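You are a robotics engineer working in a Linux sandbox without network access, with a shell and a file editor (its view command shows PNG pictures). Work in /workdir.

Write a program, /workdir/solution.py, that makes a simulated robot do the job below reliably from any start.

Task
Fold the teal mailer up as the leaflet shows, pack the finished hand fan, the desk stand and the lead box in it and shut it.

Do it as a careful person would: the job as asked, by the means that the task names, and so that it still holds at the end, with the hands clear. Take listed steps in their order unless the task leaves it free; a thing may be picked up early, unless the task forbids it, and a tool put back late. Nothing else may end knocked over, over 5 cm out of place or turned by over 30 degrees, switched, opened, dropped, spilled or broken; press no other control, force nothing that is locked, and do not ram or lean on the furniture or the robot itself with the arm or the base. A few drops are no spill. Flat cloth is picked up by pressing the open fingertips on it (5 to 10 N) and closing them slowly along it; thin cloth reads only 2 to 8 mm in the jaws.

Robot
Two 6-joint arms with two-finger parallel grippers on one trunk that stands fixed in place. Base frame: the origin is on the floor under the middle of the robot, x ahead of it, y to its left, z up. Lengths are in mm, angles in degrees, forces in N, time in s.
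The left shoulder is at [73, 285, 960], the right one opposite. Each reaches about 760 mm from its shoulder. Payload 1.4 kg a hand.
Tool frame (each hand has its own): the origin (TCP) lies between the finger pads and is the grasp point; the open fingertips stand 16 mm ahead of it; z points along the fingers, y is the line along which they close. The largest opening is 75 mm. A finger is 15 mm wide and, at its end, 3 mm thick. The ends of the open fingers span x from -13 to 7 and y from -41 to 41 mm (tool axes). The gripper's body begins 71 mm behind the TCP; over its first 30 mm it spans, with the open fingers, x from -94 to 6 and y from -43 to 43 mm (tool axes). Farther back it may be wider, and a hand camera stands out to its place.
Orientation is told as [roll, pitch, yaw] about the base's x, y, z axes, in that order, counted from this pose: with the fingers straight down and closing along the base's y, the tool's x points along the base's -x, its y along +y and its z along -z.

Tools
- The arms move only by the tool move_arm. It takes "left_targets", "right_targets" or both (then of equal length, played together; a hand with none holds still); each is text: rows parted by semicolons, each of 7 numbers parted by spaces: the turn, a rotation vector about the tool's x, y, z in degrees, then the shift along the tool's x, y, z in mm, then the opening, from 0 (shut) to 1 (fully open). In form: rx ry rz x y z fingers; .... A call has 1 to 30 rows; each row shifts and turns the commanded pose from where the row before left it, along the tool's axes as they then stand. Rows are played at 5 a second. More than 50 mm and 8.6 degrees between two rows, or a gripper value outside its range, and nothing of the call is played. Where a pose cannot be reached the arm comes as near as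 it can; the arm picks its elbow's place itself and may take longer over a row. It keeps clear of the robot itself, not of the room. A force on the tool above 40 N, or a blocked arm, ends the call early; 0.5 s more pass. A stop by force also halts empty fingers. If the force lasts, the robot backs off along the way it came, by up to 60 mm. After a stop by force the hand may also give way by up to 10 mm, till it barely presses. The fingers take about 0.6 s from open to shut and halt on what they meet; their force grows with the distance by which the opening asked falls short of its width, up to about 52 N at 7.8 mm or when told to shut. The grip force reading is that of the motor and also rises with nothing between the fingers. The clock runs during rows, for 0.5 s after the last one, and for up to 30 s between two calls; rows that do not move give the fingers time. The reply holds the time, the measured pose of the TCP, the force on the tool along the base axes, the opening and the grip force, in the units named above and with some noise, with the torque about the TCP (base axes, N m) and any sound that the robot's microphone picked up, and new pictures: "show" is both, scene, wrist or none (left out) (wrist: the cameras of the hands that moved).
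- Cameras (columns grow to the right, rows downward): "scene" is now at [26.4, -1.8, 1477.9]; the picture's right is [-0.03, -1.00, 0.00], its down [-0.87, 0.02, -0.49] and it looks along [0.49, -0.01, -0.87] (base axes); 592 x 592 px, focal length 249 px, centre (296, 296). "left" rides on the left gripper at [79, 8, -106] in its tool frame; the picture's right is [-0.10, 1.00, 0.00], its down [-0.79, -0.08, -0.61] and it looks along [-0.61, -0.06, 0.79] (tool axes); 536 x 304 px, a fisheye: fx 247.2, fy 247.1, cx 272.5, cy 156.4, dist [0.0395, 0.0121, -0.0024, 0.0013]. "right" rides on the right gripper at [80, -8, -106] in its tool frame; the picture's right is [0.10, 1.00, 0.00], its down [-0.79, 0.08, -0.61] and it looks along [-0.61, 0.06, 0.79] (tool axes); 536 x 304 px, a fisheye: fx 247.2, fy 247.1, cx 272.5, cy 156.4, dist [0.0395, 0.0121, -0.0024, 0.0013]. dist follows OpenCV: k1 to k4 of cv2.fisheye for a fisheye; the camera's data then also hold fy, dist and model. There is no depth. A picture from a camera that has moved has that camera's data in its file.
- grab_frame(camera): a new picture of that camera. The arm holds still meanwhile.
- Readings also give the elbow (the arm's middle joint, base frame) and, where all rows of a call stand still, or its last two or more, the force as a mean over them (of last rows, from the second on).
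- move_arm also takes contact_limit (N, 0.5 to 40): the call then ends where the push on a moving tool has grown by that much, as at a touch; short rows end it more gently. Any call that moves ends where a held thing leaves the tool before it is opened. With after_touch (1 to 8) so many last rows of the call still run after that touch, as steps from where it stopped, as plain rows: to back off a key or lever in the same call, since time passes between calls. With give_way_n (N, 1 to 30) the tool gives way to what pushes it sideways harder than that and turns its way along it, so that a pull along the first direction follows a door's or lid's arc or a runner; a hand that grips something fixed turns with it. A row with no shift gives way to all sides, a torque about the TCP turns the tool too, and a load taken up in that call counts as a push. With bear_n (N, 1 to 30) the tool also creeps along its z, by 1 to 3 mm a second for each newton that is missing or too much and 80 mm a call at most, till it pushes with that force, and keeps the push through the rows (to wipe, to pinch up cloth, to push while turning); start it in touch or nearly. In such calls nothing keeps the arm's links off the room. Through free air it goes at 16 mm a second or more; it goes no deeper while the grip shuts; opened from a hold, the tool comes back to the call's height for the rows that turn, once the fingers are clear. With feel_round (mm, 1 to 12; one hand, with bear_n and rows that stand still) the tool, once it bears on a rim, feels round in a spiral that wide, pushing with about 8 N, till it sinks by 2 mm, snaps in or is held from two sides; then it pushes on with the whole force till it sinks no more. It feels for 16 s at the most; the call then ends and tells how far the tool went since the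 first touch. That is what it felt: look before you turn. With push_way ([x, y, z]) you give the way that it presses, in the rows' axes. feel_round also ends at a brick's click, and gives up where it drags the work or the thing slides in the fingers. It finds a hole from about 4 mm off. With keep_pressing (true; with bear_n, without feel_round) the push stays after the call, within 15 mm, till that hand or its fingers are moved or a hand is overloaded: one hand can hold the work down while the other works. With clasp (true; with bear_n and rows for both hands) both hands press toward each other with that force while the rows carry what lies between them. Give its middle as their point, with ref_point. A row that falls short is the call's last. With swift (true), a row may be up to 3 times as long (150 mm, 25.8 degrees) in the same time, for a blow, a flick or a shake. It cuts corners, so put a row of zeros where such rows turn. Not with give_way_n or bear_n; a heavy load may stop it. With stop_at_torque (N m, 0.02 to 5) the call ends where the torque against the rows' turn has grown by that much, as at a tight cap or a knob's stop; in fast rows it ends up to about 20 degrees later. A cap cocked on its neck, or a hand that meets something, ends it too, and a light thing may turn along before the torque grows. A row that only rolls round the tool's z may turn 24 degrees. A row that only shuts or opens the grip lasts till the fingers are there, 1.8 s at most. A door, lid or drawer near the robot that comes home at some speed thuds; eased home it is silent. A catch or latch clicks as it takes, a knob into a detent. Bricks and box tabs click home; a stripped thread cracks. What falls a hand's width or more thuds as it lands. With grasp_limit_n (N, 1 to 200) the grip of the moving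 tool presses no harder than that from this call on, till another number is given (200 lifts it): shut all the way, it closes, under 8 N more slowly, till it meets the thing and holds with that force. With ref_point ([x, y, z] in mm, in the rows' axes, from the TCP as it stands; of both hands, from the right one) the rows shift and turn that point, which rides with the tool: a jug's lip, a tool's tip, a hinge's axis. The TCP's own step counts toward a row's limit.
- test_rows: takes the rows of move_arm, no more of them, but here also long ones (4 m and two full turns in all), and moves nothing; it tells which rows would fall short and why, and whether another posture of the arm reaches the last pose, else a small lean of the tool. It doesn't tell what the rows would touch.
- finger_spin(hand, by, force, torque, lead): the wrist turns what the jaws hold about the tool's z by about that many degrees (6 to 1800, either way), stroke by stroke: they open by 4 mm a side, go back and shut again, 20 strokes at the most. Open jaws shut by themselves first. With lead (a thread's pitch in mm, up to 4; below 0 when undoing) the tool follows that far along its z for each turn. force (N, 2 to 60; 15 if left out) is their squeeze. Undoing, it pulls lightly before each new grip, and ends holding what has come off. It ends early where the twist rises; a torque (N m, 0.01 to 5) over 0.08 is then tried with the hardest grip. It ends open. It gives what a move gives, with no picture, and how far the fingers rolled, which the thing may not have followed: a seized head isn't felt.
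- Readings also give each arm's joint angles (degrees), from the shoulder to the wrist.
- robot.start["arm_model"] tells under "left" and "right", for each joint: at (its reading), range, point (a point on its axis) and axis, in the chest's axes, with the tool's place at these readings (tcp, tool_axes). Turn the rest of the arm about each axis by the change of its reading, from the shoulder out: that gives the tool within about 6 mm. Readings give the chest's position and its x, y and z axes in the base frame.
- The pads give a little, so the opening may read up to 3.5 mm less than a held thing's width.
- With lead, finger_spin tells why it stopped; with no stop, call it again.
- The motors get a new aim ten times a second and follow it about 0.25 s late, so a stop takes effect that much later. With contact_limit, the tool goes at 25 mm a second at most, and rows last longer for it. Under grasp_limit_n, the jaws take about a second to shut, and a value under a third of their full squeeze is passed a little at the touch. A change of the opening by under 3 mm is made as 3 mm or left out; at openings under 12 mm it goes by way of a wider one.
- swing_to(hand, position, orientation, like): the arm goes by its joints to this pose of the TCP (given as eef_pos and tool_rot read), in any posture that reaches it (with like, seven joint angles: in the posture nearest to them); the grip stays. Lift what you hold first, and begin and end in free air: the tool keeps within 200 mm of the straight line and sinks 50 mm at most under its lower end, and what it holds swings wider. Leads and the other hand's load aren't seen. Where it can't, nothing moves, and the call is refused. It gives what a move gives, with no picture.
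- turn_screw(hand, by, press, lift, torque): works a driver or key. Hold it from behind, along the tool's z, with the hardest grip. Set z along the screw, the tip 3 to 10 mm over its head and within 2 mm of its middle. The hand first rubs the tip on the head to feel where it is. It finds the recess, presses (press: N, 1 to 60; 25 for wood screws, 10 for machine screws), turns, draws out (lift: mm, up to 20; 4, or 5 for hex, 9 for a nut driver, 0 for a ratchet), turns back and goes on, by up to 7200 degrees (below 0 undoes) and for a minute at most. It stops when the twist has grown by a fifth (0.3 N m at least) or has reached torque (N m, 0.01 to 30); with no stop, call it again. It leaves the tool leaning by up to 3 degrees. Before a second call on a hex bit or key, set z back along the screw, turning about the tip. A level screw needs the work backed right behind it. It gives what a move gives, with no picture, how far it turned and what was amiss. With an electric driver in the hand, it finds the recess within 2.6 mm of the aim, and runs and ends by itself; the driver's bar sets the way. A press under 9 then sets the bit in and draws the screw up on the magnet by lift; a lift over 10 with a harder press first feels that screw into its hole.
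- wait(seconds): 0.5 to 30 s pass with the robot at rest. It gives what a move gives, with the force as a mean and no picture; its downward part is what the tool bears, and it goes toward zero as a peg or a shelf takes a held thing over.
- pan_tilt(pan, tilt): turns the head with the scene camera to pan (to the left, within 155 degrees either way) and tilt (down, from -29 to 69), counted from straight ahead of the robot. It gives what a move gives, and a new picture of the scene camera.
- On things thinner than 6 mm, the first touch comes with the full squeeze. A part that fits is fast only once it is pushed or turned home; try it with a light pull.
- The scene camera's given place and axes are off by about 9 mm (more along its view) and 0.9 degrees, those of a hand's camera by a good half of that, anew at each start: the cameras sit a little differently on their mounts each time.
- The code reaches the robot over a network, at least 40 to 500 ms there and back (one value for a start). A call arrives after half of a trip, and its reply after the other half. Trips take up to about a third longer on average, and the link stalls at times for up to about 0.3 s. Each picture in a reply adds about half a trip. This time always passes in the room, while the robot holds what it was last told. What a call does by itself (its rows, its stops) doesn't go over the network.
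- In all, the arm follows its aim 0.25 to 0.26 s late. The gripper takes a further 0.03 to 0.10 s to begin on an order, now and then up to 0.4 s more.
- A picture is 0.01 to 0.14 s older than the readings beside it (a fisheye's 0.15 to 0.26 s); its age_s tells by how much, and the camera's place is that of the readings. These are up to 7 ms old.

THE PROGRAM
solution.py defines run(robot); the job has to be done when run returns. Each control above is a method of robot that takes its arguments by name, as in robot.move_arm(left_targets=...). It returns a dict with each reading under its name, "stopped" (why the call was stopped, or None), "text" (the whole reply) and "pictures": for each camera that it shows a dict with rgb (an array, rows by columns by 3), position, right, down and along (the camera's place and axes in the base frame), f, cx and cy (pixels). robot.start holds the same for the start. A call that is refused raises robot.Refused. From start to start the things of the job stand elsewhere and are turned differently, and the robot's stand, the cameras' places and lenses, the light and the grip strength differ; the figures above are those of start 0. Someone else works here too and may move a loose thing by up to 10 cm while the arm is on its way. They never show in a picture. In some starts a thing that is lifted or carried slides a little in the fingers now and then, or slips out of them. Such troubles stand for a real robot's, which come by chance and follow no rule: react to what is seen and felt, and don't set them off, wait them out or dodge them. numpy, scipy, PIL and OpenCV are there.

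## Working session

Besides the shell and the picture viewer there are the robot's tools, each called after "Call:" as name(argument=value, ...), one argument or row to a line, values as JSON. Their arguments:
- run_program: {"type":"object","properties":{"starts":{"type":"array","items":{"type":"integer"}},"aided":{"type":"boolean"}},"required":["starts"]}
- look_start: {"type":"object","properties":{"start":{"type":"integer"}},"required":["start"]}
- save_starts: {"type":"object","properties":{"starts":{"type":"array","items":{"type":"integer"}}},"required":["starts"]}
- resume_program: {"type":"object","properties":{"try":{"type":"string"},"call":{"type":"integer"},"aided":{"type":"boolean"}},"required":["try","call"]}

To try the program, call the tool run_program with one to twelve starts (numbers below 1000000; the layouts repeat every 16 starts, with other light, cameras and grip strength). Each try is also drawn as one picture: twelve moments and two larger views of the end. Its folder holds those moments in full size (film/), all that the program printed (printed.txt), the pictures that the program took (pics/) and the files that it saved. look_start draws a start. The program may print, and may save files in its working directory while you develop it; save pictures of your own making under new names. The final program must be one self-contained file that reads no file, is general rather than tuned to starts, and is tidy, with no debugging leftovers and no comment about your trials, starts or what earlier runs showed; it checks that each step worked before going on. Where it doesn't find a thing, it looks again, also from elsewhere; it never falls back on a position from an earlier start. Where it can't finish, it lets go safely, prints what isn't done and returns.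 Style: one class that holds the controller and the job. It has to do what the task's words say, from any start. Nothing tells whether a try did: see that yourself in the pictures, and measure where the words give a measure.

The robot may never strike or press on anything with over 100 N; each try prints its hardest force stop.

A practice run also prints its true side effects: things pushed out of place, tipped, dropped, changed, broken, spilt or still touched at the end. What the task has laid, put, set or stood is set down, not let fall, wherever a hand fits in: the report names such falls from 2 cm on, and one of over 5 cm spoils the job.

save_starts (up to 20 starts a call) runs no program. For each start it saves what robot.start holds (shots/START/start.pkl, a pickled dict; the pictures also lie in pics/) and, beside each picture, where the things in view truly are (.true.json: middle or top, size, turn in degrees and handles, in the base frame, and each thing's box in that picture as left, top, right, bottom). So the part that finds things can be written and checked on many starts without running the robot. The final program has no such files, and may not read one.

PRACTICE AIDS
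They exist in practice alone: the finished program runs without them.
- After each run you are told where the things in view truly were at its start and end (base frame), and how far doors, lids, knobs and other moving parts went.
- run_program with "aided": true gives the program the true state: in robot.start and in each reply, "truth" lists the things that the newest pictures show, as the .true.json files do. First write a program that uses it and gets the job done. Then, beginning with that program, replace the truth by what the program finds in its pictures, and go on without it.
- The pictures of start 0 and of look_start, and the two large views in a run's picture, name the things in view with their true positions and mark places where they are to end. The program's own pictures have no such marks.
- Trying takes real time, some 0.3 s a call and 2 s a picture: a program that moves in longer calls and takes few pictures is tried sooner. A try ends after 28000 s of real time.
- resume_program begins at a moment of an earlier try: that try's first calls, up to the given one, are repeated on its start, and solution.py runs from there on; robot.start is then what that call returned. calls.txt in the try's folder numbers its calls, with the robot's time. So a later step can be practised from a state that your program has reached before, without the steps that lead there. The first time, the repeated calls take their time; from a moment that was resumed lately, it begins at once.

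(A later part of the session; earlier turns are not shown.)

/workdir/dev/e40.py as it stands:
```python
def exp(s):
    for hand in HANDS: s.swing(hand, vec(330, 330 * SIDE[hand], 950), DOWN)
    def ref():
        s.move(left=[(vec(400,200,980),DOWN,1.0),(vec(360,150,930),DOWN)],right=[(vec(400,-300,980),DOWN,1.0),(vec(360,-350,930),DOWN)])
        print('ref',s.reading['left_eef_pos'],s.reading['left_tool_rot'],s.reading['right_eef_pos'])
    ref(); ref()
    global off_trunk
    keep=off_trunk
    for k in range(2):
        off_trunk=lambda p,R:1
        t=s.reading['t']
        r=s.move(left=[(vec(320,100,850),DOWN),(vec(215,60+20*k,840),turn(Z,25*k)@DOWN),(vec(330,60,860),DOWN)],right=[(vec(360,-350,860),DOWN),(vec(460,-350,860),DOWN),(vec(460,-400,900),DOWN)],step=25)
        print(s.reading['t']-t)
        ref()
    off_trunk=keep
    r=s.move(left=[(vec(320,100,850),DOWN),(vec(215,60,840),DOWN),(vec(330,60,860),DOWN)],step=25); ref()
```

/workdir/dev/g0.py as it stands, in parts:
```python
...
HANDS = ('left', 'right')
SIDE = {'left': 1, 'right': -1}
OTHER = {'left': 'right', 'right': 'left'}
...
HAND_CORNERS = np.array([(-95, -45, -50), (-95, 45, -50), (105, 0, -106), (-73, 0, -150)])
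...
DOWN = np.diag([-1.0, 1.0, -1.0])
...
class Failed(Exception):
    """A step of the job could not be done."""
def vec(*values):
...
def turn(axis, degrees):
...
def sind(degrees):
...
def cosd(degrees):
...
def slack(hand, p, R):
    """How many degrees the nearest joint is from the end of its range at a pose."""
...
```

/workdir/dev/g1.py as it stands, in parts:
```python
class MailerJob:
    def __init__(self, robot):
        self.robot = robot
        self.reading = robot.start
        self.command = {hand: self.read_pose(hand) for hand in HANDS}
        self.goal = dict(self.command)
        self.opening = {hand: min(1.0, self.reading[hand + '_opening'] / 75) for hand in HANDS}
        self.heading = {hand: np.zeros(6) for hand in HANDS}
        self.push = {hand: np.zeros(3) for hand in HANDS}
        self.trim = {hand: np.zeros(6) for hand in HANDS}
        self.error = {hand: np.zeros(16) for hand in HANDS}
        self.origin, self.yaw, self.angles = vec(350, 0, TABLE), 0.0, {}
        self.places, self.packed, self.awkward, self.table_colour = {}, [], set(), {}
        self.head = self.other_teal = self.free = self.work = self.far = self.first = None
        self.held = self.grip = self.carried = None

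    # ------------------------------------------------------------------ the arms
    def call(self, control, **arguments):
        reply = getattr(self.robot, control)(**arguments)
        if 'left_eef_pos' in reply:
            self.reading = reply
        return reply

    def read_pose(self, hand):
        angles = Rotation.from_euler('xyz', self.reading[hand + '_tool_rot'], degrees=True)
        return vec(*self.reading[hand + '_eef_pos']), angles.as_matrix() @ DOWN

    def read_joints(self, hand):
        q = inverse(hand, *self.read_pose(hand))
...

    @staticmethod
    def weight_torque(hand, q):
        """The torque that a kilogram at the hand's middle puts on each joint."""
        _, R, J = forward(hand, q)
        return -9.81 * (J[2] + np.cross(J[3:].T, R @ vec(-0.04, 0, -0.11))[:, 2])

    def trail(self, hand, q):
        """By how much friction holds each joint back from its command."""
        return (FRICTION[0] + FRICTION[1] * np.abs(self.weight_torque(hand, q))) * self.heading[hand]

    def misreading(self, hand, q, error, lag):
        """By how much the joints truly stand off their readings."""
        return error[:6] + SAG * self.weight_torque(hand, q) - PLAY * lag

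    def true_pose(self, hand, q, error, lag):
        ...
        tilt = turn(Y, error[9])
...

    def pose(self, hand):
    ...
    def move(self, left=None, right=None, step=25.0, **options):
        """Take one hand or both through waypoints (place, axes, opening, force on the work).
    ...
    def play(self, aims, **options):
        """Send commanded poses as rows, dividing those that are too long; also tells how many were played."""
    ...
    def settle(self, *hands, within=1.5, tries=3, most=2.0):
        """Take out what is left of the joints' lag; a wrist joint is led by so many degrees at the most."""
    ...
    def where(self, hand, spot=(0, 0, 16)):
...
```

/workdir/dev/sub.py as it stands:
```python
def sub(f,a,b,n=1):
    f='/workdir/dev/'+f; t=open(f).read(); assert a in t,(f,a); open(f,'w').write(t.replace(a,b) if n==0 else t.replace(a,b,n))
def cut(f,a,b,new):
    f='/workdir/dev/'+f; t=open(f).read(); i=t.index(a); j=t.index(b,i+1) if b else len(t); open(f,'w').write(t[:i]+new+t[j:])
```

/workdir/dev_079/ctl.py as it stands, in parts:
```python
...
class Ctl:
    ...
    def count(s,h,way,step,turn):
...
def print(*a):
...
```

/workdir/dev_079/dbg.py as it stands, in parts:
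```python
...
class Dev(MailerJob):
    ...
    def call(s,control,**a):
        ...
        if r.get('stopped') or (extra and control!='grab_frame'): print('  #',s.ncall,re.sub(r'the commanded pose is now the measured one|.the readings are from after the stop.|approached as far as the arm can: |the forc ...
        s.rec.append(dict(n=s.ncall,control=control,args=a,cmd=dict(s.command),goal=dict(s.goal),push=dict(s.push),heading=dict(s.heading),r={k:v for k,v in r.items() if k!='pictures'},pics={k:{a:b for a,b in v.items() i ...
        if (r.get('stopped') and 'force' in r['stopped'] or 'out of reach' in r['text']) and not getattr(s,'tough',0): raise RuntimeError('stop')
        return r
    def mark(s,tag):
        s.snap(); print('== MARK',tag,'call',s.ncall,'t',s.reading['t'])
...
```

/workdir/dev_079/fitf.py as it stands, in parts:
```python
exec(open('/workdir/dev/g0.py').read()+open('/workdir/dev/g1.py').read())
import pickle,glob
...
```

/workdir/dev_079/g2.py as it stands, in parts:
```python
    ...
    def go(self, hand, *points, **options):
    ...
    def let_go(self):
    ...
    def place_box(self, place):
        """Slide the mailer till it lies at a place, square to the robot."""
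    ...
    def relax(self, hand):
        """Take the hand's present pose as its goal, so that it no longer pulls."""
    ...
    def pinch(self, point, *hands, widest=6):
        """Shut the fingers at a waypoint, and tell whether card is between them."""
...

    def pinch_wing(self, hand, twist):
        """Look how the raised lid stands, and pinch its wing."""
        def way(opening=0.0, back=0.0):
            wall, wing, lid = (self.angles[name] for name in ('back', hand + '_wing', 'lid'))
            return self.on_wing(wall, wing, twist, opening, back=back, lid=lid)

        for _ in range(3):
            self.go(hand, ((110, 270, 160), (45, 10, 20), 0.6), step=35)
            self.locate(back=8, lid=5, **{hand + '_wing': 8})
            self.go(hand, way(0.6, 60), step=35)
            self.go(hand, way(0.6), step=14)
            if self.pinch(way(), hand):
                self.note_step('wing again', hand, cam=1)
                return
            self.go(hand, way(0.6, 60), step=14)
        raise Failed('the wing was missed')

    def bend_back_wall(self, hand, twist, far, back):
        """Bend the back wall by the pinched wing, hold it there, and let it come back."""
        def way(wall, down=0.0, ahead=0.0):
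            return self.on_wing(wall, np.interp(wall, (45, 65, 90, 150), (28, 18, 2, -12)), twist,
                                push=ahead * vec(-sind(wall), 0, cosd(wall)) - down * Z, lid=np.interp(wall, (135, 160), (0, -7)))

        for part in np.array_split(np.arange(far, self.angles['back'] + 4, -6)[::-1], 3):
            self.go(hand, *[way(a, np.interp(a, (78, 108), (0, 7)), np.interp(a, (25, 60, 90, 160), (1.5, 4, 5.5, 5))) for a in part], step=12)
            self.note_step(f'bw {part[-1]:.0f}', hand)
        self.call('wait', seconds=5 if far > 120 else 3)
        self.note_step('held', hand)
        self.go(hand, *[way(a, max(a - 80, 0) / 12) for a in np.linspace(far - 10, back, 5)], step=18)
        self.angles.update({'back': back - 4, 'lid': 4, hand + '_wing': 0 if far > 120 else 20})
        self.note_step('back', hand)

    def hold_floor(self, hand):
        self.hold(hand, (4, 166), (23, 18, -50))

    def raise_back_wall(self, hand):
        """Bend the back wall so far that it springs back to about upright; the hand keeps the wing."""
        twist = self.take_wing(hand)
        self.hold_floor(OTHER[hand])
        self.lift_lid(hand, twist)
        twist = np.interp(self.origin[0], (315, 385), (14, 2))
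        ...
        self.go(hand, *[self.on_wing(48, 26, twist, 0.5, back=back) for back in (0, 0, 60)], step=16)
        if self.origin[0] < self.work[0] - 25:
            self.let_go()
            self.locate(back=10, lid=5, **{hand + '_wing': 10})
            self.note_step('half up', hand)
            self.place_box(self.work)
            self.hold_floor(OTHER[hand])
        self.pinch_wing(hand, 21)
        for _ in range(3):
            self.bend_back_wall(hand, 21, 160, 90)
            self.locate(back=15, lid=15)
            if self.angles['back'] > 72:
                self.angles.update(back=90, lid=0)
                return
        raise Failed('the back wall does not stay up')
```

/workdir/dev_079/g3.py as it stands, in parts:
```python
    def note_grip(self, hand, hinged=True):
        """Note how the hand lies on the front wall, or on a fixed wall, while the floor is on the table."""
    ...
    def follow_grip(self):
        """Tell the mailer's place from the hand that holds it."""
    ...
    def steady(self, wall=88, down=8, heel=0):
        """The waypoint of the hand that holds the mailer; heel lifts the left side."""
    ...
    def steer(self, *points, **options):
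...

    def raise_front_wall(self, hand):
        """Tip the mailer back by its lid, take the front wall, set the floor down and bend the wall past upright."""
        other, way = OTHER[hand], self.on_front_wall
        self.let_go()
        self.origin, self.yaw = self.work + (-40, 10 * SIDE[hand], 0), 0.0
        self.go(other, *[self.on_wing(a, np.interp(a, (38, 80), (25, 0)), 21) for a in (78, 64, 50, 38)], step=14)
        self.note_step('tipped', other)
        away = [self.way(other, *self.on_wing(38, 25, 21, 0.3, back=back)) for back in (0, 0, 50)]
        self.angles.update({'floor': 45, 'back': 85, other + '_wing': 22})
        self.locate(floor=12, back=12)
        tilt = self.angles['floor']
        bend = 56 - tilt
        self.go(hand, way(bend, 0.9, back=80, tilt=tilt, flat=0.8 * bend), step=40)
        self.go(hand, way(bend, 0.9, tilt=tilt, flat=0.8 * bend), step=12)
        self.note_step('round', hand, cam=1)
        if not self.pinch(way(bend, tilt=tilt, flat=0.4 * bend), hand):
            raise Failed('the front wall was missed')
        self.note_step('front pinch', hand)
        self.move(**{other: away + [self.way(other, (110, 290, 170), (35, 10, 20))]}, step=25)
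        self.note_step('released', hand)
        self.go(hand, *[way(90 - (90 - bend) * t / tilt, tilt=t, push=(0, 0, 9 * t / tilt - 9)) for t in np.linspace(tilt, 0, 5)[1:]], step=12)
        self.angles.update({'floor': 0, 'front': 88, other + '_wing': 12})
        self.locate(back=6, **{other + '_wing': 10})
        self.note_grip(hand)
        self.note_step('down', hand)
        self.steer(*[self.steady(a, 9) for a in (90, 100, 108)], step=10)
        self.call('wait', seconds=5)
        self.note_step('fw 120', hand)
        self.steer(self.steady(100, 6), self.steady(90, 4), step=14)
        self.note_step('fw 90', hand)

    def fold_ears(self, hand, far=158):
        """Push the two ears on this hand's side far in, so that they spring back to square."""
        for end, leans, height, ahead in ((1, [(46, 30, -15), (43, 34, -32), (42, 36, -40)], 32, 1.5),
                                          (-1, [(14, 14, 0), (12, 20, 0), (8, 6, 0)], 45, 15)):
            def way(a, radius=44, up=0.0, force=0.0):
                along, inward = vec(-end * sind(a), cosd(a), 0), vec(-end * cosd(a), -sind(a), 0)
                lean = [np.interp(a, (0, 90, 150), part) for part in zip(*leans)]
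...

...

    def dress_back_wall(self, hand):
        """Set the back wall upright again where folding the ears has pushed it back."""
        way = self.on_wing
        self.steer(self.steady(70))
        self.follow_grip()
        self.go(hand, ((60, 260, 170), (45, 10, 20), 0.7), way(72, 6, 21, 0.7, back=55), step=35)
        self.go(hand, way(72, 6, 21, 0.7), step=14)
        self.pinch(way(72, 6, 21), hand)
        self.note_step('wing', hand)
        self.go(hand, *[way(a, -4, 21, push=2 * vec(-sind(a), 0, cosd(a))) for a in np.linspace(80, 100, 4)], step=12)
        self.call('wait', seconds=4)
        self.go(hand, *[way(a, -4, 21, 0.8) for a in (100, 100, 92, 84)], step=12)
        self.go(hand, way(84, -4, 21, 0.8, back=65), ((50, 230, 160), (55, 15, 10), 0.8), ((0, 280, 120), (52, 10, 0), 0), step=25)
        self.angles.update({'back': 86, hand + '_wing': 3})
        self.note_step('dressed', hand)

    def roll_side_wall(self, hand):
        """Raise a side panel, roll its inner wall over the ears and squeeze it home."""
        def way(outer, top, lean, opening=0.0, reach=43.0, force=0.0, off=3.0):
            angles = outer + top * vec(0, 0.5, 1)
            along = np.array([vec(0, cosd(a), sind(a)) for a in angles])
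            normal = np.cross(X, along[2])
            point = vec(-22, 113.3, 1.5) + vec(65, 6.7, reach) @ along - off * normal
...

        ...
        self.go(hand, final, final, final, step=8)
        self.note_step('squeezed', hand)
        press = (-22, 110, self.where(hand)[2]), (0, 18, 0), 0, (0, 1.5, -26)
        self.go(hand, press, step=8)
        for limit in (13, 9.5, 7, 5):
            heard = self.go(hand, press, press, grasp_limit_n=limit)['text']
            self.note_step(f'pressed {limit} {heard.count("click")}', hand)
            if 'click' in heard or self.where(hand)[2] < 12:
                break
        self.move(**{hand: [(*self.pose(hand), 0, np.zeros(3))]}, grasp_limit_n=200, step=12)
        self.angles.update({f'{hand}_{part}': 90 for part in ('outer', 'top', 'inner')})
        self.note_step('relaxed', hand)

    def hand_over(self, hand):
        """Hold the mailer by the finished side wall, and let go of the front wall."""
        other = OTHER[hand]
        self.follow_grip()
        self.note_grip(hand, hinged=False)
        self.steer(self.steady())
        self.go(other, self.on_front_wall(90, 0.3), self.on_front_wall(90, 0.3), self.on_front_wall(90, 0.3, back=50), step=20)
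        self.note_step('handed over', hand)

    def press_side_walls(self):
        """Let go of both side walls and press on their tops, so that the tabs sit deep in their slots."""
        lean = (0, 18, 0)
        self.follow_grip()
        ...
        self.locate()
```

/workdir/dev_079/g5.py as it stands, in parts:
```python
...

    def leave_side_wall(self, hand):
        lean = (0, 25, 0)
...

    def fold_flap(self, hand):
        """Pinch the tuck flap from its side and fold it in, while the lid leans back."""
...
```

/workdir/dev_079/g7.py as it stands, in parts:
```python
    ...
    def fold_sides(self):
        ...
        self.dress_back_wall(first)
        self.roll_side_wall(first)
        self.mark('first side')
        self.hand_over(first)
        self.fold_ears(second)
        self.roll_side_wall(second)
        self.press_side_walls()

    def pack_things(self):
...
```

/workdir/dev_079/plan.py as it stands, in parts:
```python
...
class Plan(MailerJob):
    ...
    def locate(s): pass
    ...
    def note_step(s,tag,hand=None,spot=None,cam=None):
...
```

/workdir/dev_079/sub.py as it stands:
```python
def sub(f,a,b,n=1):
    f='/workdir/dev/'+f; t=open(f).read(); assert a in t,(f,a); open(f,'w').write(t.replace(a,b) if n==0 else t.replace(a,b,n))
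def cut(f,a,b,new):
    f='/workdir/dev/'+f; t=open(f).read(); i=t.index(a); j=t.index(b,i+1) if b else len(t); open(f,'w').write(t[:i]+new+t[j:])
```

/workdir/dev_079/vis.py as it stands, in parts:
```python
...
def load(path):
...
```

```bash
cd /workdir; cat runs/080_start0/log.txt | cut -c1-200; cat runs/080_start0/calls.txt; python3 - <<'E'
import pickle
rec=pickle.load(open('/workdir/runs/080_start0/rec.pkl','rb'))['rec']
for r in rec[2:]: print(r['n'],len(r['args']['left_targets'].split(';')),r['r']['t'],r['r']['left_eef_pos'],r['cmd']['left'][0].round(1))
E
```

```text
ref [356.9, 147.3, 930.4] [-0.7, 0.4, 0.3] [357.2, -351.9, 930.2]
ref [358.5, 151.6, 930.7] [0.7, -0.1, 0.0] [356.8, -348.8, 930.1]
4.0
ref [358.5, 150.8, 930.2] [0.8, -0.1, 0.2] [358.0, -349.3, 931.0]
3.9000000000000004
ref [359.2, 152.0, 930.5] [0.7, 0.0, 0.0] [357.5, -348.9, 930.8]
ref [358.8, 151.7, 930.1] [0.8, 0.0, 0.2] [356.6, -349.9, 930.2]
== MARK end call 10 t 29.4
1 1.4 s swing_to
2 2.9 s swing_to
3 5.8 s move_arm
4 8.2 s move_arm
5 12.2 s move_arm
6 15.4 s move_arm
7 19.3 s move_arm
8 22.4 s move_arm
9 26.2 s move_arm
10 29.4 s move_arm
3 11 5.8 [356.9, 147.3, 930.4] [331.5 330.  950.8]
4 8 8.2 [358.5, 151.6, 930.7] [360.3 144.9 934.3]
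5 15 12.2 [325.9, 61.6, 863.1] [362.  148.8 933.8]
6 12 15.4 [358.5, 150.8, 930.2] [326.6  62.9 860.7]
7 15 19.3 [328.5, 59.9, 863.2] [362.  148.8 933.8]
8 12 22.4 [359.2, 152.0, 930.5] [326.6  63.  860.7]
9 15 26.2 [328.1, 59.9, 861.7] [362.  148.8 933.8]
10 12 29.4 [358.8, 151.7, 930.1] [326.6  63.  860.7]
```

```bash
cd /workdir; sed -i 's/vec(215,60+20\*k,840)/vec(205,60+20*k,775)/; s/vec(215,60,840)/vec(205,60,775)/' dev/e40.py; python3 - <<'E'
exec(open('/workdir/dev/sub.py').read())
sub('dbg.py',"cmd=dict(s.command),","cmd0=dict(s.command),")
sub('dbg.py',"    def mark(s,tag):","    def play(s,aims,**o):\n        r=super().play(aims,**o); s.rec[-1]['cmd']=dict(s.command); return r\n    def mark(s,tag):")
sub('dbg.py',"cmd0=dict(s.command),","cmd=dict(s.command),")
E
python3 dev/mk.py e40.py
```

```text
(no output)
```

Call:
run_program(
  starts=[0],
  aided=true,
)

```text
start 0: the program ran to its end; ended at 32 s after 10 calls; force stops 0; side effects: none; picture: runs/081_start0/film.png
truly, at the start (base frame, mm): teal mailer middle [402.0, -107.0, 741.0], turned -88.0 degrees; finished hand fan middle [641.0, 224.0, 762.0], turned 95.0 degrees; teal mailer inside top [406.0, -107.0, 743.0], turned -88.0 degrees; desk stand middle [478.0, -407.0, 753.0], turned -51.0 degrees; lead box middle [575.0, -397.0, 751.0], turned 175.0 degrees; teal mailer left front ear middle [303.0, 29.0, 741.0], turned to -0.0 degrees (shut 90.0, open 0.0); teal mailer front wall middle [306.0, -109.0, 741.0], turned to 0.0 degrees (shut 90.0, open 0.0); teal mailer left outer wall middle [398.0, 39.0, 741.0], turned to 0.0 degrees (shut 90.0, open 0.0); teal mailer left wall top middle [397.0, 75.0, 741.0], turned to 0.0 degrees (shut 90.0, open 0.0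); teal mailer left inner wall middle [396.0, 110.0, 741.0], turned to 0.0 degrees (shut 90.0, open 0.0); teal mailer left back ear middle [493.0, 35.0, 741.0], turned to 0.0 degrees (shut 90.0, open 0.0); folded orange t-shirt middle [510.0, -624.0, 769.0], turned -89.0 degrees; teal mailer right front ear middle [311.0, -248.0, 741.0], turned to -0.0 degrees (shut 90.0, open 0.0); folded orange t-shirt middle [516.0, -632.0, 749.0], turned -91.0 degrees; teal mailer back wall middle [499.0, -104.0, 741.0], turned to -0.0 degrees (shut 90.0, open 0.0); teal mailer right outer wall middle [406.0, -253.0, 741.0], turned to 0.0 degrees (shut 90.0, open 0.0)
truly, at the end (base frame, mm): teal mailer middle [402.0, -107.0, 741.0], turned -88.0 degrees; finished hand fan middle [641.0, 224.0, 762.0], turned 95.0 degrees; teal mailer inside top [406.0, -107.0, 743.0], turned -88.0 degrees; desk stand middle [478.0, -407.0, 753.0], turned -51.0 degrees; lead box middle [575.0, -397.0, 751.0], turned 175.0 degrees; teal mailer left inner wall middle [396.0, 110.0, 741.0], turned to 0.0 degrees (shut 90.0, open 0.0); teal mailer right inner wall middle [408.0, -324.0, 741.0], turned to 0.0 degrees (shut 90.0, open 0.0); teal mailer left wall top middle [397.0, 75.0, 741.0], turned to 0.0 degrees (shut 90.0, open 0.0); teal mailer right wall top middle [407.0, -288.0, 741.0], turned to 0.0 degrees (shut 90.0, open 0.0); teal mailer right outer wall middle [406.0, -253.0, 741.0], turned to 0.0 degrees (shut 90.0, open 0.0); teal mailer left outer wall middle [398.0, 39.0, 741.0], turned to 0.0 degrees (shut 90.0, open 0.0); teal mailer right front ear middle [311.0, -248.0, 741.0], turned to -0.0 degrees (shut 90.0, open 0.0); teal mailer left front ear middle [303.0, 29.0, 741.0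], turned to -0.0 degrees (shut 90.0, open 0.0); teal mailer left back ear middle [493.0, 35.0, 741.0], turned to 0.0 degrees (shut 90.0, open 0.0); teal mailer right back ear middle [501.0, -243.0, 741.0], turned to 0.0 degrees (shut 90.0, open 0.0); teal mailer front wall middle [306.0, -109.0, 741.0], turned to 0.0 degrees (shut 90.0, open 0.0)
truly, parts that move: teal mailer left front ear turns from 90 (shut) to 0 (open) degrees: -0 at the start, -0 to -0 on the way, -0 at the end; teal mailer front wall turns from 90 (shut) to 0 (open) degrees: 0 at the start, 0 to 0 on the way, 0 at the end; teal mailer left outer wall turns from 90 (shut) to 0 (open) degrees: 0 at the start, 0 to 0 on the way, 0 at the end; teal mailer left wall top turns from 90 (shut) to 0 (open) degrees: 0 at the start, 0 to 0 on the way, 0 at the end; teal mailer left inner wall turns from 90 (shut) to 0 (open) degrees: 0 at the start, 0 to 0 on the way, 0 at the end; teal mailer left back ear turns from 90 (shut) to 0 (open) degrees: 0 at the start, 0 to 0 on the way, 0 at the end; teal mailer right front ear turns from 90 (shut) to 0 (open) degrees: -0 at the start, -0 to -0 on the way, -0 at the end; teal mailer back wall turns from 90 (shut) to 0 (open) degrees: -0 at the start, -0 to -0 on the way, -0 at the end
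```

```bash
cd /workdir; cat runs/081_start0/log.txt | cut -c1-200; python3 - <<'E'
import pickle
rec=pickle.load(open('/workdir/runs/081_start0/rec.pkl','rb'))['rec']
for r in rec[2:]: print(r['n'],len(r['args']['left_targets'].split(';')),r['r']['t'],r['r']['left_eef_pos'],r['cmd']['left'][0].round(1),r['r']['right_eef_pos'],r['cmd']['right'][0].round(1))
E
```

```text
ref [359.5, 148.6, 929.4] [0.0, -0.4, 0.5] [359.3, -352.6, 930.2]
ref [358.9, 151.9, 930.6] [0.8, 0.0, 0.1] [356.5, -350.6, 930.1]
4.5
ref [360.2, 150.1, 929.3] [0.6, -0.6, 0.5] [359.3, -348.9, 930.3]
4.399999999999999
ref [360.7, 149.2, 930.3] [0.2, -0.7, 0.8] [359.8, -350.4, 930.5]
ref [357.5, 150.0, 929.9] [-0.1, 0.2, 0.2] [357.2, -348.9, 930.6]
== MARK end call 10 t 31.6
3 11 5.9 [359.5, 148.6, 929.4] [361.6 147.8 933.9] [359.3, -352.6, 930.2] [ 360.9 -356.8  932.7]
4 8 8.3 [358.9, 151.9, 930.6] [362.  148.8 933.8] [356.5, -350.6, 930.1] [ 361.2 -354.7  932.6]
5 18 12.8 [329.9, 58.8, 863.0] [326.6  62.9 860.7] [457.2, -398.7, 903.2] [ 455.6 -399.8  899.4]
6 12 16.0 [360.2, 150.1, 929.3] [362.  148.8 933.8] [359.3, -348.9, 930.3] [ 361.3 -354.   932.6]
7 18 20.4 [329.9, 58.5, 863.2] [326.6  63.  860.7] [456.4, -401.5, 903.5] [ 454.1 -406.1  899.8]
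8 12 23.8 [360.7, 149.2, 930.3] [361.8 148.2 933.9] [359.8, -350.4, 930.5] [ 361.9 -350.4  932.4]
9 19 28.4 [330.1, 59.5, 862.0] [327.5  64.1 860.4] [361.1, -350.9, 930.1] [ 361.9 -350.4  932.4]
10 12 31.6 [357.5, 150.0, 929.9] [360.  144.2 934.4] [357.2, -348.9, 930.6] [ 361.5 -353.   932.5]
```

```bash
cd /workdir; python3 - <<'E'
exec(open('/workdir/dev/sub.py').read())
sub('e40.py',"[(vec(320,100,850),DOWN),(vec(205,60+20*k,775),turn(Z,25*k)@DOWN),(vec(330,60,860),DOWN)]","[(vec(340,100,850),turn(Y,-20)@DOWN),(vec(255,60+20*k,775),turn(Z,25*k)@turn(Y,-25)@DOWN),(vec(330,60,860),DOWN)]")
sub('e40.py',"[(vec(320,100,850),DOWN),(vec(205,60,775),DOWN),(vec(330,60,860),DOWN)]","[(vec(340,100,850),turn(Y,-20)@DOWN),(vec(255,60,775),turn(Y,-25)@DOWN),(vec(330,60,860),DOWN)]")
exec(open('/workdir/dev/g0.py').read())
R=turn(Y,-25)@DOWN; p=vec(255,60,775); print(p+HAND_CORNERS@R.T,slack('left',p,R))
E
python3 dev/mk.py e40.py
```

```text
[[319.96832668  15.         860.46412422]
 [319.96832668 105.         860.46412422]
 [115.04014662  60.         826.69370794]
 [257.76772919  60.         941.79730116]] 41.22424079122473
```

Call:
run_program(
  starts=[0],
  aided=true,
)

```text
start 0: the program ran to its end; ended at 33 s after 15 calls; force stops 0; side effects: none; picture: runs/082_start0/film.png
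truly, at the start (base frame, mm): teal mailer middle [402.0, -107.0, 741.0], turned -88.0 degrees; finished hand fan middle [641.0, 224.0, 762.0], turned 95.0 degrees; teal mailer inside top [406.0, -107.0, 743.0], turned -88.0 degrees; desk stand middle [478.0, -407.0, 753.0], turned -51.0 degrees; lead box middle [575.0, -397.0, 751.0], turned 175.0 degrees; teal mailer left front ear middle [303.0, 29.0, 741.0], turned to -0.0 degrees (shut 90.0, open 0.0); teal mailer front wall middle [306.0, -109.0, 741.0], turned to 0.0 degrees (shut 90.0, open 0.0); teal mailer left outer wall middle [398.0, 39.0, 741.0], turned to 0.0 degrees (shut 90.0, open 0.0); teal mailer left wall top middle [397.0, 75.0, 741.0], turned to 0.0 degrees (shut 90.0, open 0.0); teal mailer left inner wall middle [396.0, 110.0, 741.0], turned to 0.0 degrees (shut 90.0, open 0.0); teal mailer left back ear middle [493.0, 35.0, 741.0], turned to 0.0 degrees (shut 90.0, open 0.0); folded orange t-shirt middle [510.0, -624.0, 769.0], turned -89.0 degrees; teal mailer right front ear middle [311.0, -248.0, 741.0], turned to -0.0 degrees (shut 90.0, open 0.0); folded orange t-shirt middle [516.0, -632.0, 749.0], turned -91.0 degrees; teal mailer back wall middle [499.0, -104.0, 741.0], turned to -0.0 degrees (shut 90.0, open 0.0); teal mailer right outer wall middle [406.0, -253.0, 741.0], turned to 0.0 degrees (shut 90.0, open 0.0)
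truly, at the end (base frame, mm): teal mailer middle [402.0, -107.0, 741.0], turned -88.0 degrees; finished hand fan middle [641.0, 224.0, 762.0], turned 95.0 degrees; teal mailer inside top [406.0, -107.0, 743.0], turned -88.0 degrees; desk stand middle [478.0, -407.0, 753.0], turned -51.0 degrees; lead box middle [575.0, -397.0, 751.0], turned 175.0 degrees; teal mailer left inner wall middle [396.0, 110.0, 741.0], turned to 0.0 degrees (shut 90.0, open 0.0); teal mailer right inner wall middle [408.0, -324.0, 741.0], turned to 0.0 degrees (shut 90.0, open 0.0); teal mailer right wall top middle [407.0, -288.0, 741.0], turned to 0.0 degrees (shut 90.0, open 0.0); teal mailer left wall top middle [397.0, 75.0, 741.0], turned to 0.0 degrees (shut 90.0, open 0.0); teal mailer right outer wall middle [406.0, -253.0, 741.0], turned to 0.0 degrees (shut 90.0, open 0.0); teal mailer right front ear middle [311.0, -248.0, 741.0], turned to -0.0 degrees (shut 90.0, open 0.0); teal mailer left outer wall middle [398.0, 39.0, 741.0], turned to 0.0 degrees (shut 90.0, open 0.0); teal mailer left front ear middle [303.0, 29.0, 741.0], turned to -0.0 degrees (shut 90.0, open 0.0); teal mailer left back ear middle [493.0, 35.0, 741.0], turned to 0.0 degrees (shut 90.0, open 0.0); teal mailer right back ear middle [501.0, -243.0, 741.0], turned to 0.0 degrees (shut 90.0, open 0.0); teal mailer front wall middle [306.0, -109.0, 741.0], turned to 0.0 degrees (shut 90.0, open 0.0)
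truly, parts that move: teal mailer left front ear turns from 90 (shut) to 0 (open) degrees: -0 at the start, -0 to -0 on the way, -0 at the end; teal mailer front wall turns from 90 (shut) to 0 (open) degrees: 0 at the start, 0 to 0 on the way, 0 at the end; teal mailer left outer wall turns from 90 (shut) to 0 (open) degrees: 0 at the start, 0 to 0 on the way, 0 at the end; teal mailer left wall top turns from 90 (shut) to 0 (open) degrees: 0 at the start, 0 to 0 on the way, 0 at the end; teal mailer left inner wall turns from 90 (shut) to 0 (open) degrees: 0 at the start, 0 to 0 on the way, 0 at the end; teal mailer left back ear turns from 90 (shut) to 0 (open) degrees: 0 at the start, 0 to 0 on the way, 0 at the end; teal mailer right front ear turns from 90 (shut) to 0 (open) degrees: -0 at the start, -0 to -0 on the way, -0 at the end; teal mailer back wall turns from 90 (shut) to 0 (open) degrees: -0 at the start, -0 to -0 on the way, -0 at the end
```

```bash
cd /workdir; cat runs/082_start0/log.txt | cut -c1-200; python3 - <<'E'
import pickle
rec=pickle.load(open('/workdir/runs/082_start0/rec.pkl','rb'))['rec']
for r in rec[4:]: print(r['n'],len(r['args']['left_targets'].split(';')),r['r']['t'],r['r']['left_eef_pos'],r['cmd']['left'][0].round(1),r['r']['right_eef_pos'],r['cmd']['right'][0].round(1))
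E
```

```text
ref [357.0, 148.6, 930.4] [-0.5, 0.5, 0.0] [357.2, -351.9, 930.5]
ref [358.9, 151.6, 930.6] [0.8, -0.1, 0.2] [356.8, -348.9, 930.4]
  # 5 left hand out of reach, row 8 (row 8: the arm would meet the robot's body; short by 22.0 mm and 1.0 degrees)
  # 6 left hand out of reach, row 1 (row 1: the arm would meet the robot's body; short by 45.0 mm and 2.0 degrees)
5.200000000000001
ref [357.7, 148.3, 931.1] [-0.6, 0.5, 0.2] [357.3, -349.6, 931.1]
  # 9 left hand out of reach, row 8 (row 8: the arm would meet the robot's body; short by 18.0 mm and 4.0 degrees)
  # 10 left hand out of reach, row 1 (row 1: the arm would meet the robot's body; short by 24.0 mm and 5.0 degrees)
  # 11 left hand out of reach, row 1 (row 1: the arm would meet the robot's body; short by 25.0 mm and 6.0 degrees)
6.199999999999999
ref [358.2, 148.5, 931.6] [-0.6, 0.3, 0.1] [357.6, -348.9, 930.4]
ref [359.0, 148.5, 931.5] [-0.6, 0.4, -0.1] [357.1, -349.8, 929.9]
== MARK end call 15 t 32.7
5 14 10.7 [289.3, 73.0, 803.5] [289.1  74.8 798.6] [438.3, -347.4, 862.4] [ 436.4 -342.7  859.9]
6 6 11.6 [290.9, 71.8, 803.7] [288.7  74.6 798.2] [462.4, -348.8, 873.2] [ 464.9 -343.5  868.5]
7 5 13.4 [338.6, 57.5, 861.8] [326.5  62.8 860.7] [456.9, -398.5, 903.0] [ 455.5 -400.1  899.4]
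8 12 16.6 [357.7, 148.3, 931.1] [359.4 143.  934.5] [357.3, -349.6, 931.1] [ 361.3 -353.9  932.6]
9 16 19.0 [287.3, 85.6, 802.6] [286.8  87.2 796.6] [437.4, -350.7, 862.1] [ 435.7 -348.9  860.1]
10 9 19.9 [289.2, 84.7, 802.8] [286.8  87.2 796.6] [448.1, -351.5, 868.2] [ 450.  -349.3  864.3]
11 6 20.9 [286.9, 84.6, 799.4] [283.   85.4 795.3] [464.0, -355.6, 879.2] [ 464.1 -358.1  875.3]
12 6 22.8 [337.3, 58.6, 861.7] [326.5  62.8 860.7] [456.1, -402.2, 903.9] [ 454.1 -406.1  899.8]
13 12 26.0 [358.2, 148.5, 931.6] [359.4 143.  934.5] [357.6, -348.9, 930.4] [ 361.9 -350.4  932.4]
14 14 29.5 [337.9, 57.5, 861.2] [326.5  62.8 860.7] [361.6, -350.0, 930.1] [ 361.9 -350.4  932.4]
15 12 32.7 [359.0, 148.5, 931.5] [359.4 143.  934.5] [357.1, -349.8, 929.9] [ 361.3 -354.4  932.6]
```

```bash
cd /workdir; python3 - <<'E'
exec(open('/workdir/dev/sub.py').read())
cut('g2.py','    @staticmethod\n    def on_wing','    @staticmethod\n    def on_front_wall','''    @staticmethod
    def on_wing(wall, wing, twist, opening=0.0, push=(0, 0, 0), back=0.0, lid=0.0, lag=0.0, farther=0.0):
        """The waypoint of a hand that has the lid by a wing, at these angles of back wall and wing.

        The hand may lag behind the lid's turn, and hold it farther from its crease than is usual.
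        """
        R = turn(Z, -twist) @ turn(X, -90) @ DOWN
        point = vec(np.interp(twist, (0, 21), (73, 56)) + farther, 101.7, 0)
        point = point + turn(X, wing) @ ((36 if twist < -5 else 26) * Y - back * R[:, 2])
        T = turn(Y, -wall - lid)
        return (vec(64 + 65 * cosd(wall), 0, 1.5 + 65 * sind(wall)) + T @ point,
                turn(Y, lag) @ T @ turn(X, wing) @ R, opening, push, (0, 0, 4))

''')
cut('g2.py','    def pinch_wing','    def hold_floor','''    def pinch_wing(self, hand, twist):
        """Look how the raised lid stands, and pinch its wing."""
        def way(opening=0.0, back=0.0):
            wall, wing, lid = (self.angles[name] for name in ('back', hand + '_wing', 'lid'))
            return self.on_wing(wall, max(wing, 4), twist, opening, back=back, lid=lid)

        for _ in range(3):
            self.go(hand, ((110 - max(self.angles['back'] - 30, 0), 270, 165), (45, 10, 20), 0.6), step=35)
            self.locate(back=8, lid=5, **{hand + '_wing': 8})
            self.go(hand, way(0.6, 60), step=35)
            self.go(hand, way(0.6), step=14)
            self.settle(hand, within=4, tries=2)
            if self.pinch(way(), hand):
                self.note_step('wing again', hand)
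                return
            self.go(hand, way(0.6), way(0.6), way(0.6, 60), step=14)
        raise Failed('the wing was missed')

    def round_crease(self, hand):
        """The distance and the angle of a hand's pinch from the back wall's crease."""
        x, _, z = self.where(hand, (0, 0, 4)) - (64, 0, 1.5)
        return math.hypot(x, z), math.degrees(math.atan2(z, x))

    def bend_back_wall(self, hand, twist, far, back):
        """Bend the back wall by the pinched wing, hold it there, and let it come back.

        The hand pushes along the arc only, and lags in its turn, so that the lid's crease stays straight.
        """
        def way(wall, force=0.0, down=0.0, lag=0.0):
            return self.on_wing(wall, np.interp(wall, (45, 65, 90, 150), (28, 18, 2, -12)), twist,
                                push=force * vec(-sind(wall), 0, cosd(wall)) - down * Z, lag=lag, farther=farther)

        radius, start = self.round_crease(hand)
        farther = np.clip(radius - 65 - np.interp(twist, (0, 21), (73, 56)), -10, 10)
        extra, kink = 0.0, max(self.angles['lid'] - 5, 0)
        walls = np.arange(far, start + 4, -6)[::-1]
        for part in np.array_split(walls, math.ceil(len(walls) / 4)):
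            self.go(hand, *[way(a, np.interp(a, (25, 60, 90), (1.5, 4, 5)) + extra, np.interp(a, (70, 100, 125, 155), (0, 1.5, 1.5, 6)),
                                np.interp(a, (40, 100), (0, 10)) + kink) for a in part], step=12)
            extra = np.clip(extra + 0.4 * (part[-1] - self.round_crease(hand)[1]), -2, 5)
            self.note_step(f'bw {part[-1]:.0f} at {self.round_crease(hand)[1]:.0f} {extra:.1f}', hand)
        if extra > 1:
            self.go(hand, way(far, 5 + extra, 6 * (far > 120), 10 + kink))
        self.call('wait', seconds=5 if far > 120 else 3)
        self.note_step('held', hand)
        self.go(hand, *[way(a, max(a - 100, 0) / 15, 1.0, max(a - 90, 0) / 8) for a in np.linspace(far - 10, back, 5)], step=18)
        self.angles.update({'back': back - 4, 'lid': 4, hand + '_wing': 0 if far > 120 else 20})
        self.note_step('back', hand)

''')
cut('g2.py','        if self.origin[0] < self.work[0] - 25:',None,'''        self.locate(back=10, lid=5, **{hand + '_wing': 10})
        if self.origin[0] < self.work[0] - 22 or abs(self.yaw) > 9:
            self.let_go()
            self.note_step('half up', hand)
            self.place_box(self.work)
            self.hold_floor(OTHER[hand])
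        self.pinch_wing(hand, 21)
        for far in (158, 162, 162):
            self.bend_back_wall(hand, 21, far, 90)
            self.locate(back=15, lid=15)
            if self.angles['back'] > 74 and self.angles['lid'] < 16:
                return
        raise Failed('the back wall does not stay up')
''')
cut('g3.py','    def raise_front_wall','    def fold_ears','''    def raise_front_wall(self, hand):
        """Tip the mailer back by its lid, take the front wall, set the floor down and bend the wall past upright."""
        other, way = OTHER[hand], self.on_front_wall
        self.let_go()
        self.origin, self.yaw = self.work + (-18, 10 * SIDE[hand], 0), 0.0
        self.go(other, *[self.on_wing(a, np.interp(a, (38, 80), (25, 0)), 21) for a in (78, 64, 50, 38)], step=14)
        self.note_step('tipped', other)
        away = [self.way(other, *self.on_wing(38, 25, 21, 0.3, back=back)) for back in (0, 0, 50)]
        self.angles.update({'floor': 35, 'back': 72, 'lid': 2, other + '_wing': 22})
        for _ in range(3):
            self.locate(floor=12, back=12)
            tilt = self.angles['floor']
            if tilt < 15:
                raise Failed('the mailer does not tip back')
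            bend = 56 - tilt
            self.go(hand, way(bend, 0.9, back=70, tilt=tilt, flat=0.8 * bend), step=40)
            self.go(hand, way(bend, 0.9, tilt=tilt, flat=0.8 * bend), step=12)
            if self.pinch(way(bend, tilt=tilt, flat=0.4 * bend), hand):
                break
            self.go(hand, *[way(bend, 0.9, back=back, tilt=tilt, flat=0.8 * bend) for back in (0, 0, 0, 70)], step=14)
        else:
            raise Failed('the front wall was missed')
        self.note_step('front pinch', hand)
        self.move(**{other: away + [self.way(other, (110, 290, 170), (35, 10, 20))]}, step=25)
        self.go(hand, *[way(90 - (90 - bend) * t / tilt, tilt=t, push=(0, 0, 9 * t / tilt - 9)) for t in np.linspace(tilt, 0, 5)[1:]], step=12)
        self.angles.update({'floor': 0, 'front': 88, other + '_wing': 12})
        self.locate(back=6, **{other + '_wing': 10})
        self.note_grip(hand)
        self.note_step('down', hand)
        self.steer(*[self.steady(a, 9) for a in (90, 100, 108)], step=10)
        self.call('wait', seconds=5)
        self.steer(self.steady(100, 6), self.steady(90, 4), step=14)
        self.note_step('fw 90', hand)
        if self.reading[hand + '_opening'] < 1:
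            raise Failed('the front wall slipped out of the fingers')

''')
cut('g3.py','    def dress_back_wall','    def roll_side_wall','''    def dress_back_wall(self, hand):
        """Set the back wall upright again where folding the ears has pushed it back."""
        way = self.on_wing
        self.steer(self.steady(70))
        self.follow_grip()
        self.angles.update({'front': 70, 'back': 72, 'lid': 2, hand + '_wing': 4})
        for far in (100, 108, 116):
            self.pinch_wing(hand, 21)
            lid = -np.clip(2 * self.angles['lid'] - 10, 0, 25)
            self.go(hand, *[way(a, -4, 21, push=2 * vec(-sind(a), 0, cosd(a)), lid=lid) for a in np.linspace(80, far, 4)], step=12)
            self.call('wait', seconds=4)
            self.note_step('dress', hand)
            self.go(hand, *[way(a, -4, 21, 0.8) for a in (100, 100, 92, 84)], step=12)
            self.go(hand, way(84, 0, 21, 0.8, back=65), ((50, 230, 160), (55, 15, 10), 0.8), ((0, 280, 120), (52, 10, 0), 0), step=25)
            self.angles.update({'back': 85, 'lid': 2, hand + '_wing': 3})
            self.locate(back=6, lid=3)
            self.note_step('dressed', hand)
            if self.angles['back'] + 0.6 * min(self.angles['lid'], 5) > 82:
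                return
        raise Failed('the back wall does not stay upright')

''')
sub('g3.py',"""        self.note_step('squeezed', hand)
        press = (-22, 110, self.where(hand)[2]), (0, 18, 0), 0, (0, 1.5, -26)
        self.go(hand, press, step=8)
        for limit in (13, 9.5, 7, 5):
            heard = self.go(hand, press, press, grasp_limit_n=limit)['text']
            self.note_step(f'pressed {limit} {heard.count("click")}', hand)
            if 'click' in heard or self.where(hand)[2] < 12:
                break
        self.move(**{hand: [(*self.pose(hand), 0, np.zeros(3))]}, grasp_limit_n=200, step=12)
        self.angles.update({f'{hand}_{part}': 90 for part in ('outer', 'top', 'inner')})
        self.note_step('relaxed', hand)
""","""        self.note_step('squeezed', hand)
        if not 6.5 < self.reading[hand + '_opening'] < 11:
            raise Failed(f'the {hand} side wall does not roll over its ears')
        self.angles.update({f'{hand}_{part}': 90 for part in ('outer', 'top', 'inner')})

    def click_side_wall(self, hand):
        \"\"\"Press the pinched double wall down, with less and less of a squeeze, till its tabs click into the floor.\"\"\"
        lean, self.clicks = (0, 18, 0), 0
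        for _ in range(3):
            press = (-22, 110, self.where(hand)[2]), lean, 0, (0, 1.5, -25)
            self.go(hand, press, step=8)
            for limit in (13, 9.5, 7, 5):
                self.go(hand, press, press, grasp_limit_n=limit)
                self.note_step(f'pressed {limit} {self.clicks}', hand)
                if self.clicks > 1 or self.where(hand)[2] < 12:
                    break
            self.move(**{hand: [(*self.pose(hand), 0, np.zeros(3))]}, grasp_limit_n=200, step=12)
            self.note_step('relaxed', hand)
            if self.clicks > 1:
                return
            self.go(hand, *[((-22, 110, z), lean, 0.17) for z in (self.where(hand)[2], 38, 38)], step=8)
            self.pinch(((-22, 110, 38), lean, 0), hand)
        raise Failed(f'the tabs of the {hand} side wall do not click home')
""")
sub('g1.py',"            self.reading = reply\n","            self.reading = reply\n        self.clicks += reply['text'].count('click')\n")
sub('g1.py',"        self.held = self.grip = self.carried = None\n","        self.held = self.grip = self.carried = self.seat = None\n        self.clicks = 0\n")
cut('g3.py','    def press_side_walls',None,'''    def leave_side_wall(self, *hands):
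        """Let go of finished side walls, and take the hands up and out to the sides."""
        for hand in hands:
            self.relax(hand)
        lean = (0, 25, 0)
        self.move(**{hand: [(*self.goal[hand], 0.35)] * 2 + [self.way(hand, *point) for point in (
            ((-48, 112, 95), lean), ((-50, 200, 125), lean), ((-30, 280, 130), (0, 10, 70), 1))] for hand in hands}, step=18)
''')
cut('g5.py','    def leave_side_wall','    def fold_flap','')
sub('g7.py',"        self.roll_side_wall(first)\n","        self.roll_side_wall(first)\n        self.click_side_wall(first)\n")
sub('g7.py',"        self.press_side_walls()\n","""        self.click_side_wall(second)
        self.follow_grip()
        self.leave_side_wall(*HANDS)
        self.angles.update(front=90, back=89, lid=1)
        self.locate()
        self.note_step('sides left', 'left')
""")
E
python3 - <<'E'
import pickle,collections,re
c=collections.Counter()
for d in ('079_start5','079_start14','079_start7'):
    for r in pickle.load(open(f'/workdir/runs/{d}/rec.pkl','rb'))['rec']:
        for l in r['r']['text'].split('\n'):
            if not l.startswith(('t:','left_','right_','chest','head')): c[re.sub(r'[-\d.]+','#',l)[:130]]+=1
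for k,v in c.most_common(14): print(v,k)
E
```

```text
525 taken
473 right joints allow a turn about the tool's z of: [#, #]
412 left joints allow a turn about the tool's z of: [#, #]
53 stops so far: #
6 heard: click, click
5 stops so far: #, the hardest at # N
3 the left forearm leant on something, up to # N
3 stopped in row # (left hand): the held thing left the tool; the commanded pose is now the measured one
1 stopped in row # (left hand): the arm was blocked (forearm on something outside); the commanded pose is now the measured one
1 stopped in row # (left hand): the force on the tool passed its limit at # N (the readings are from after the stop); the commanded 
1 stopped in row # (right hand): the held thing left the tool; the commanded pose is now the measured one
```

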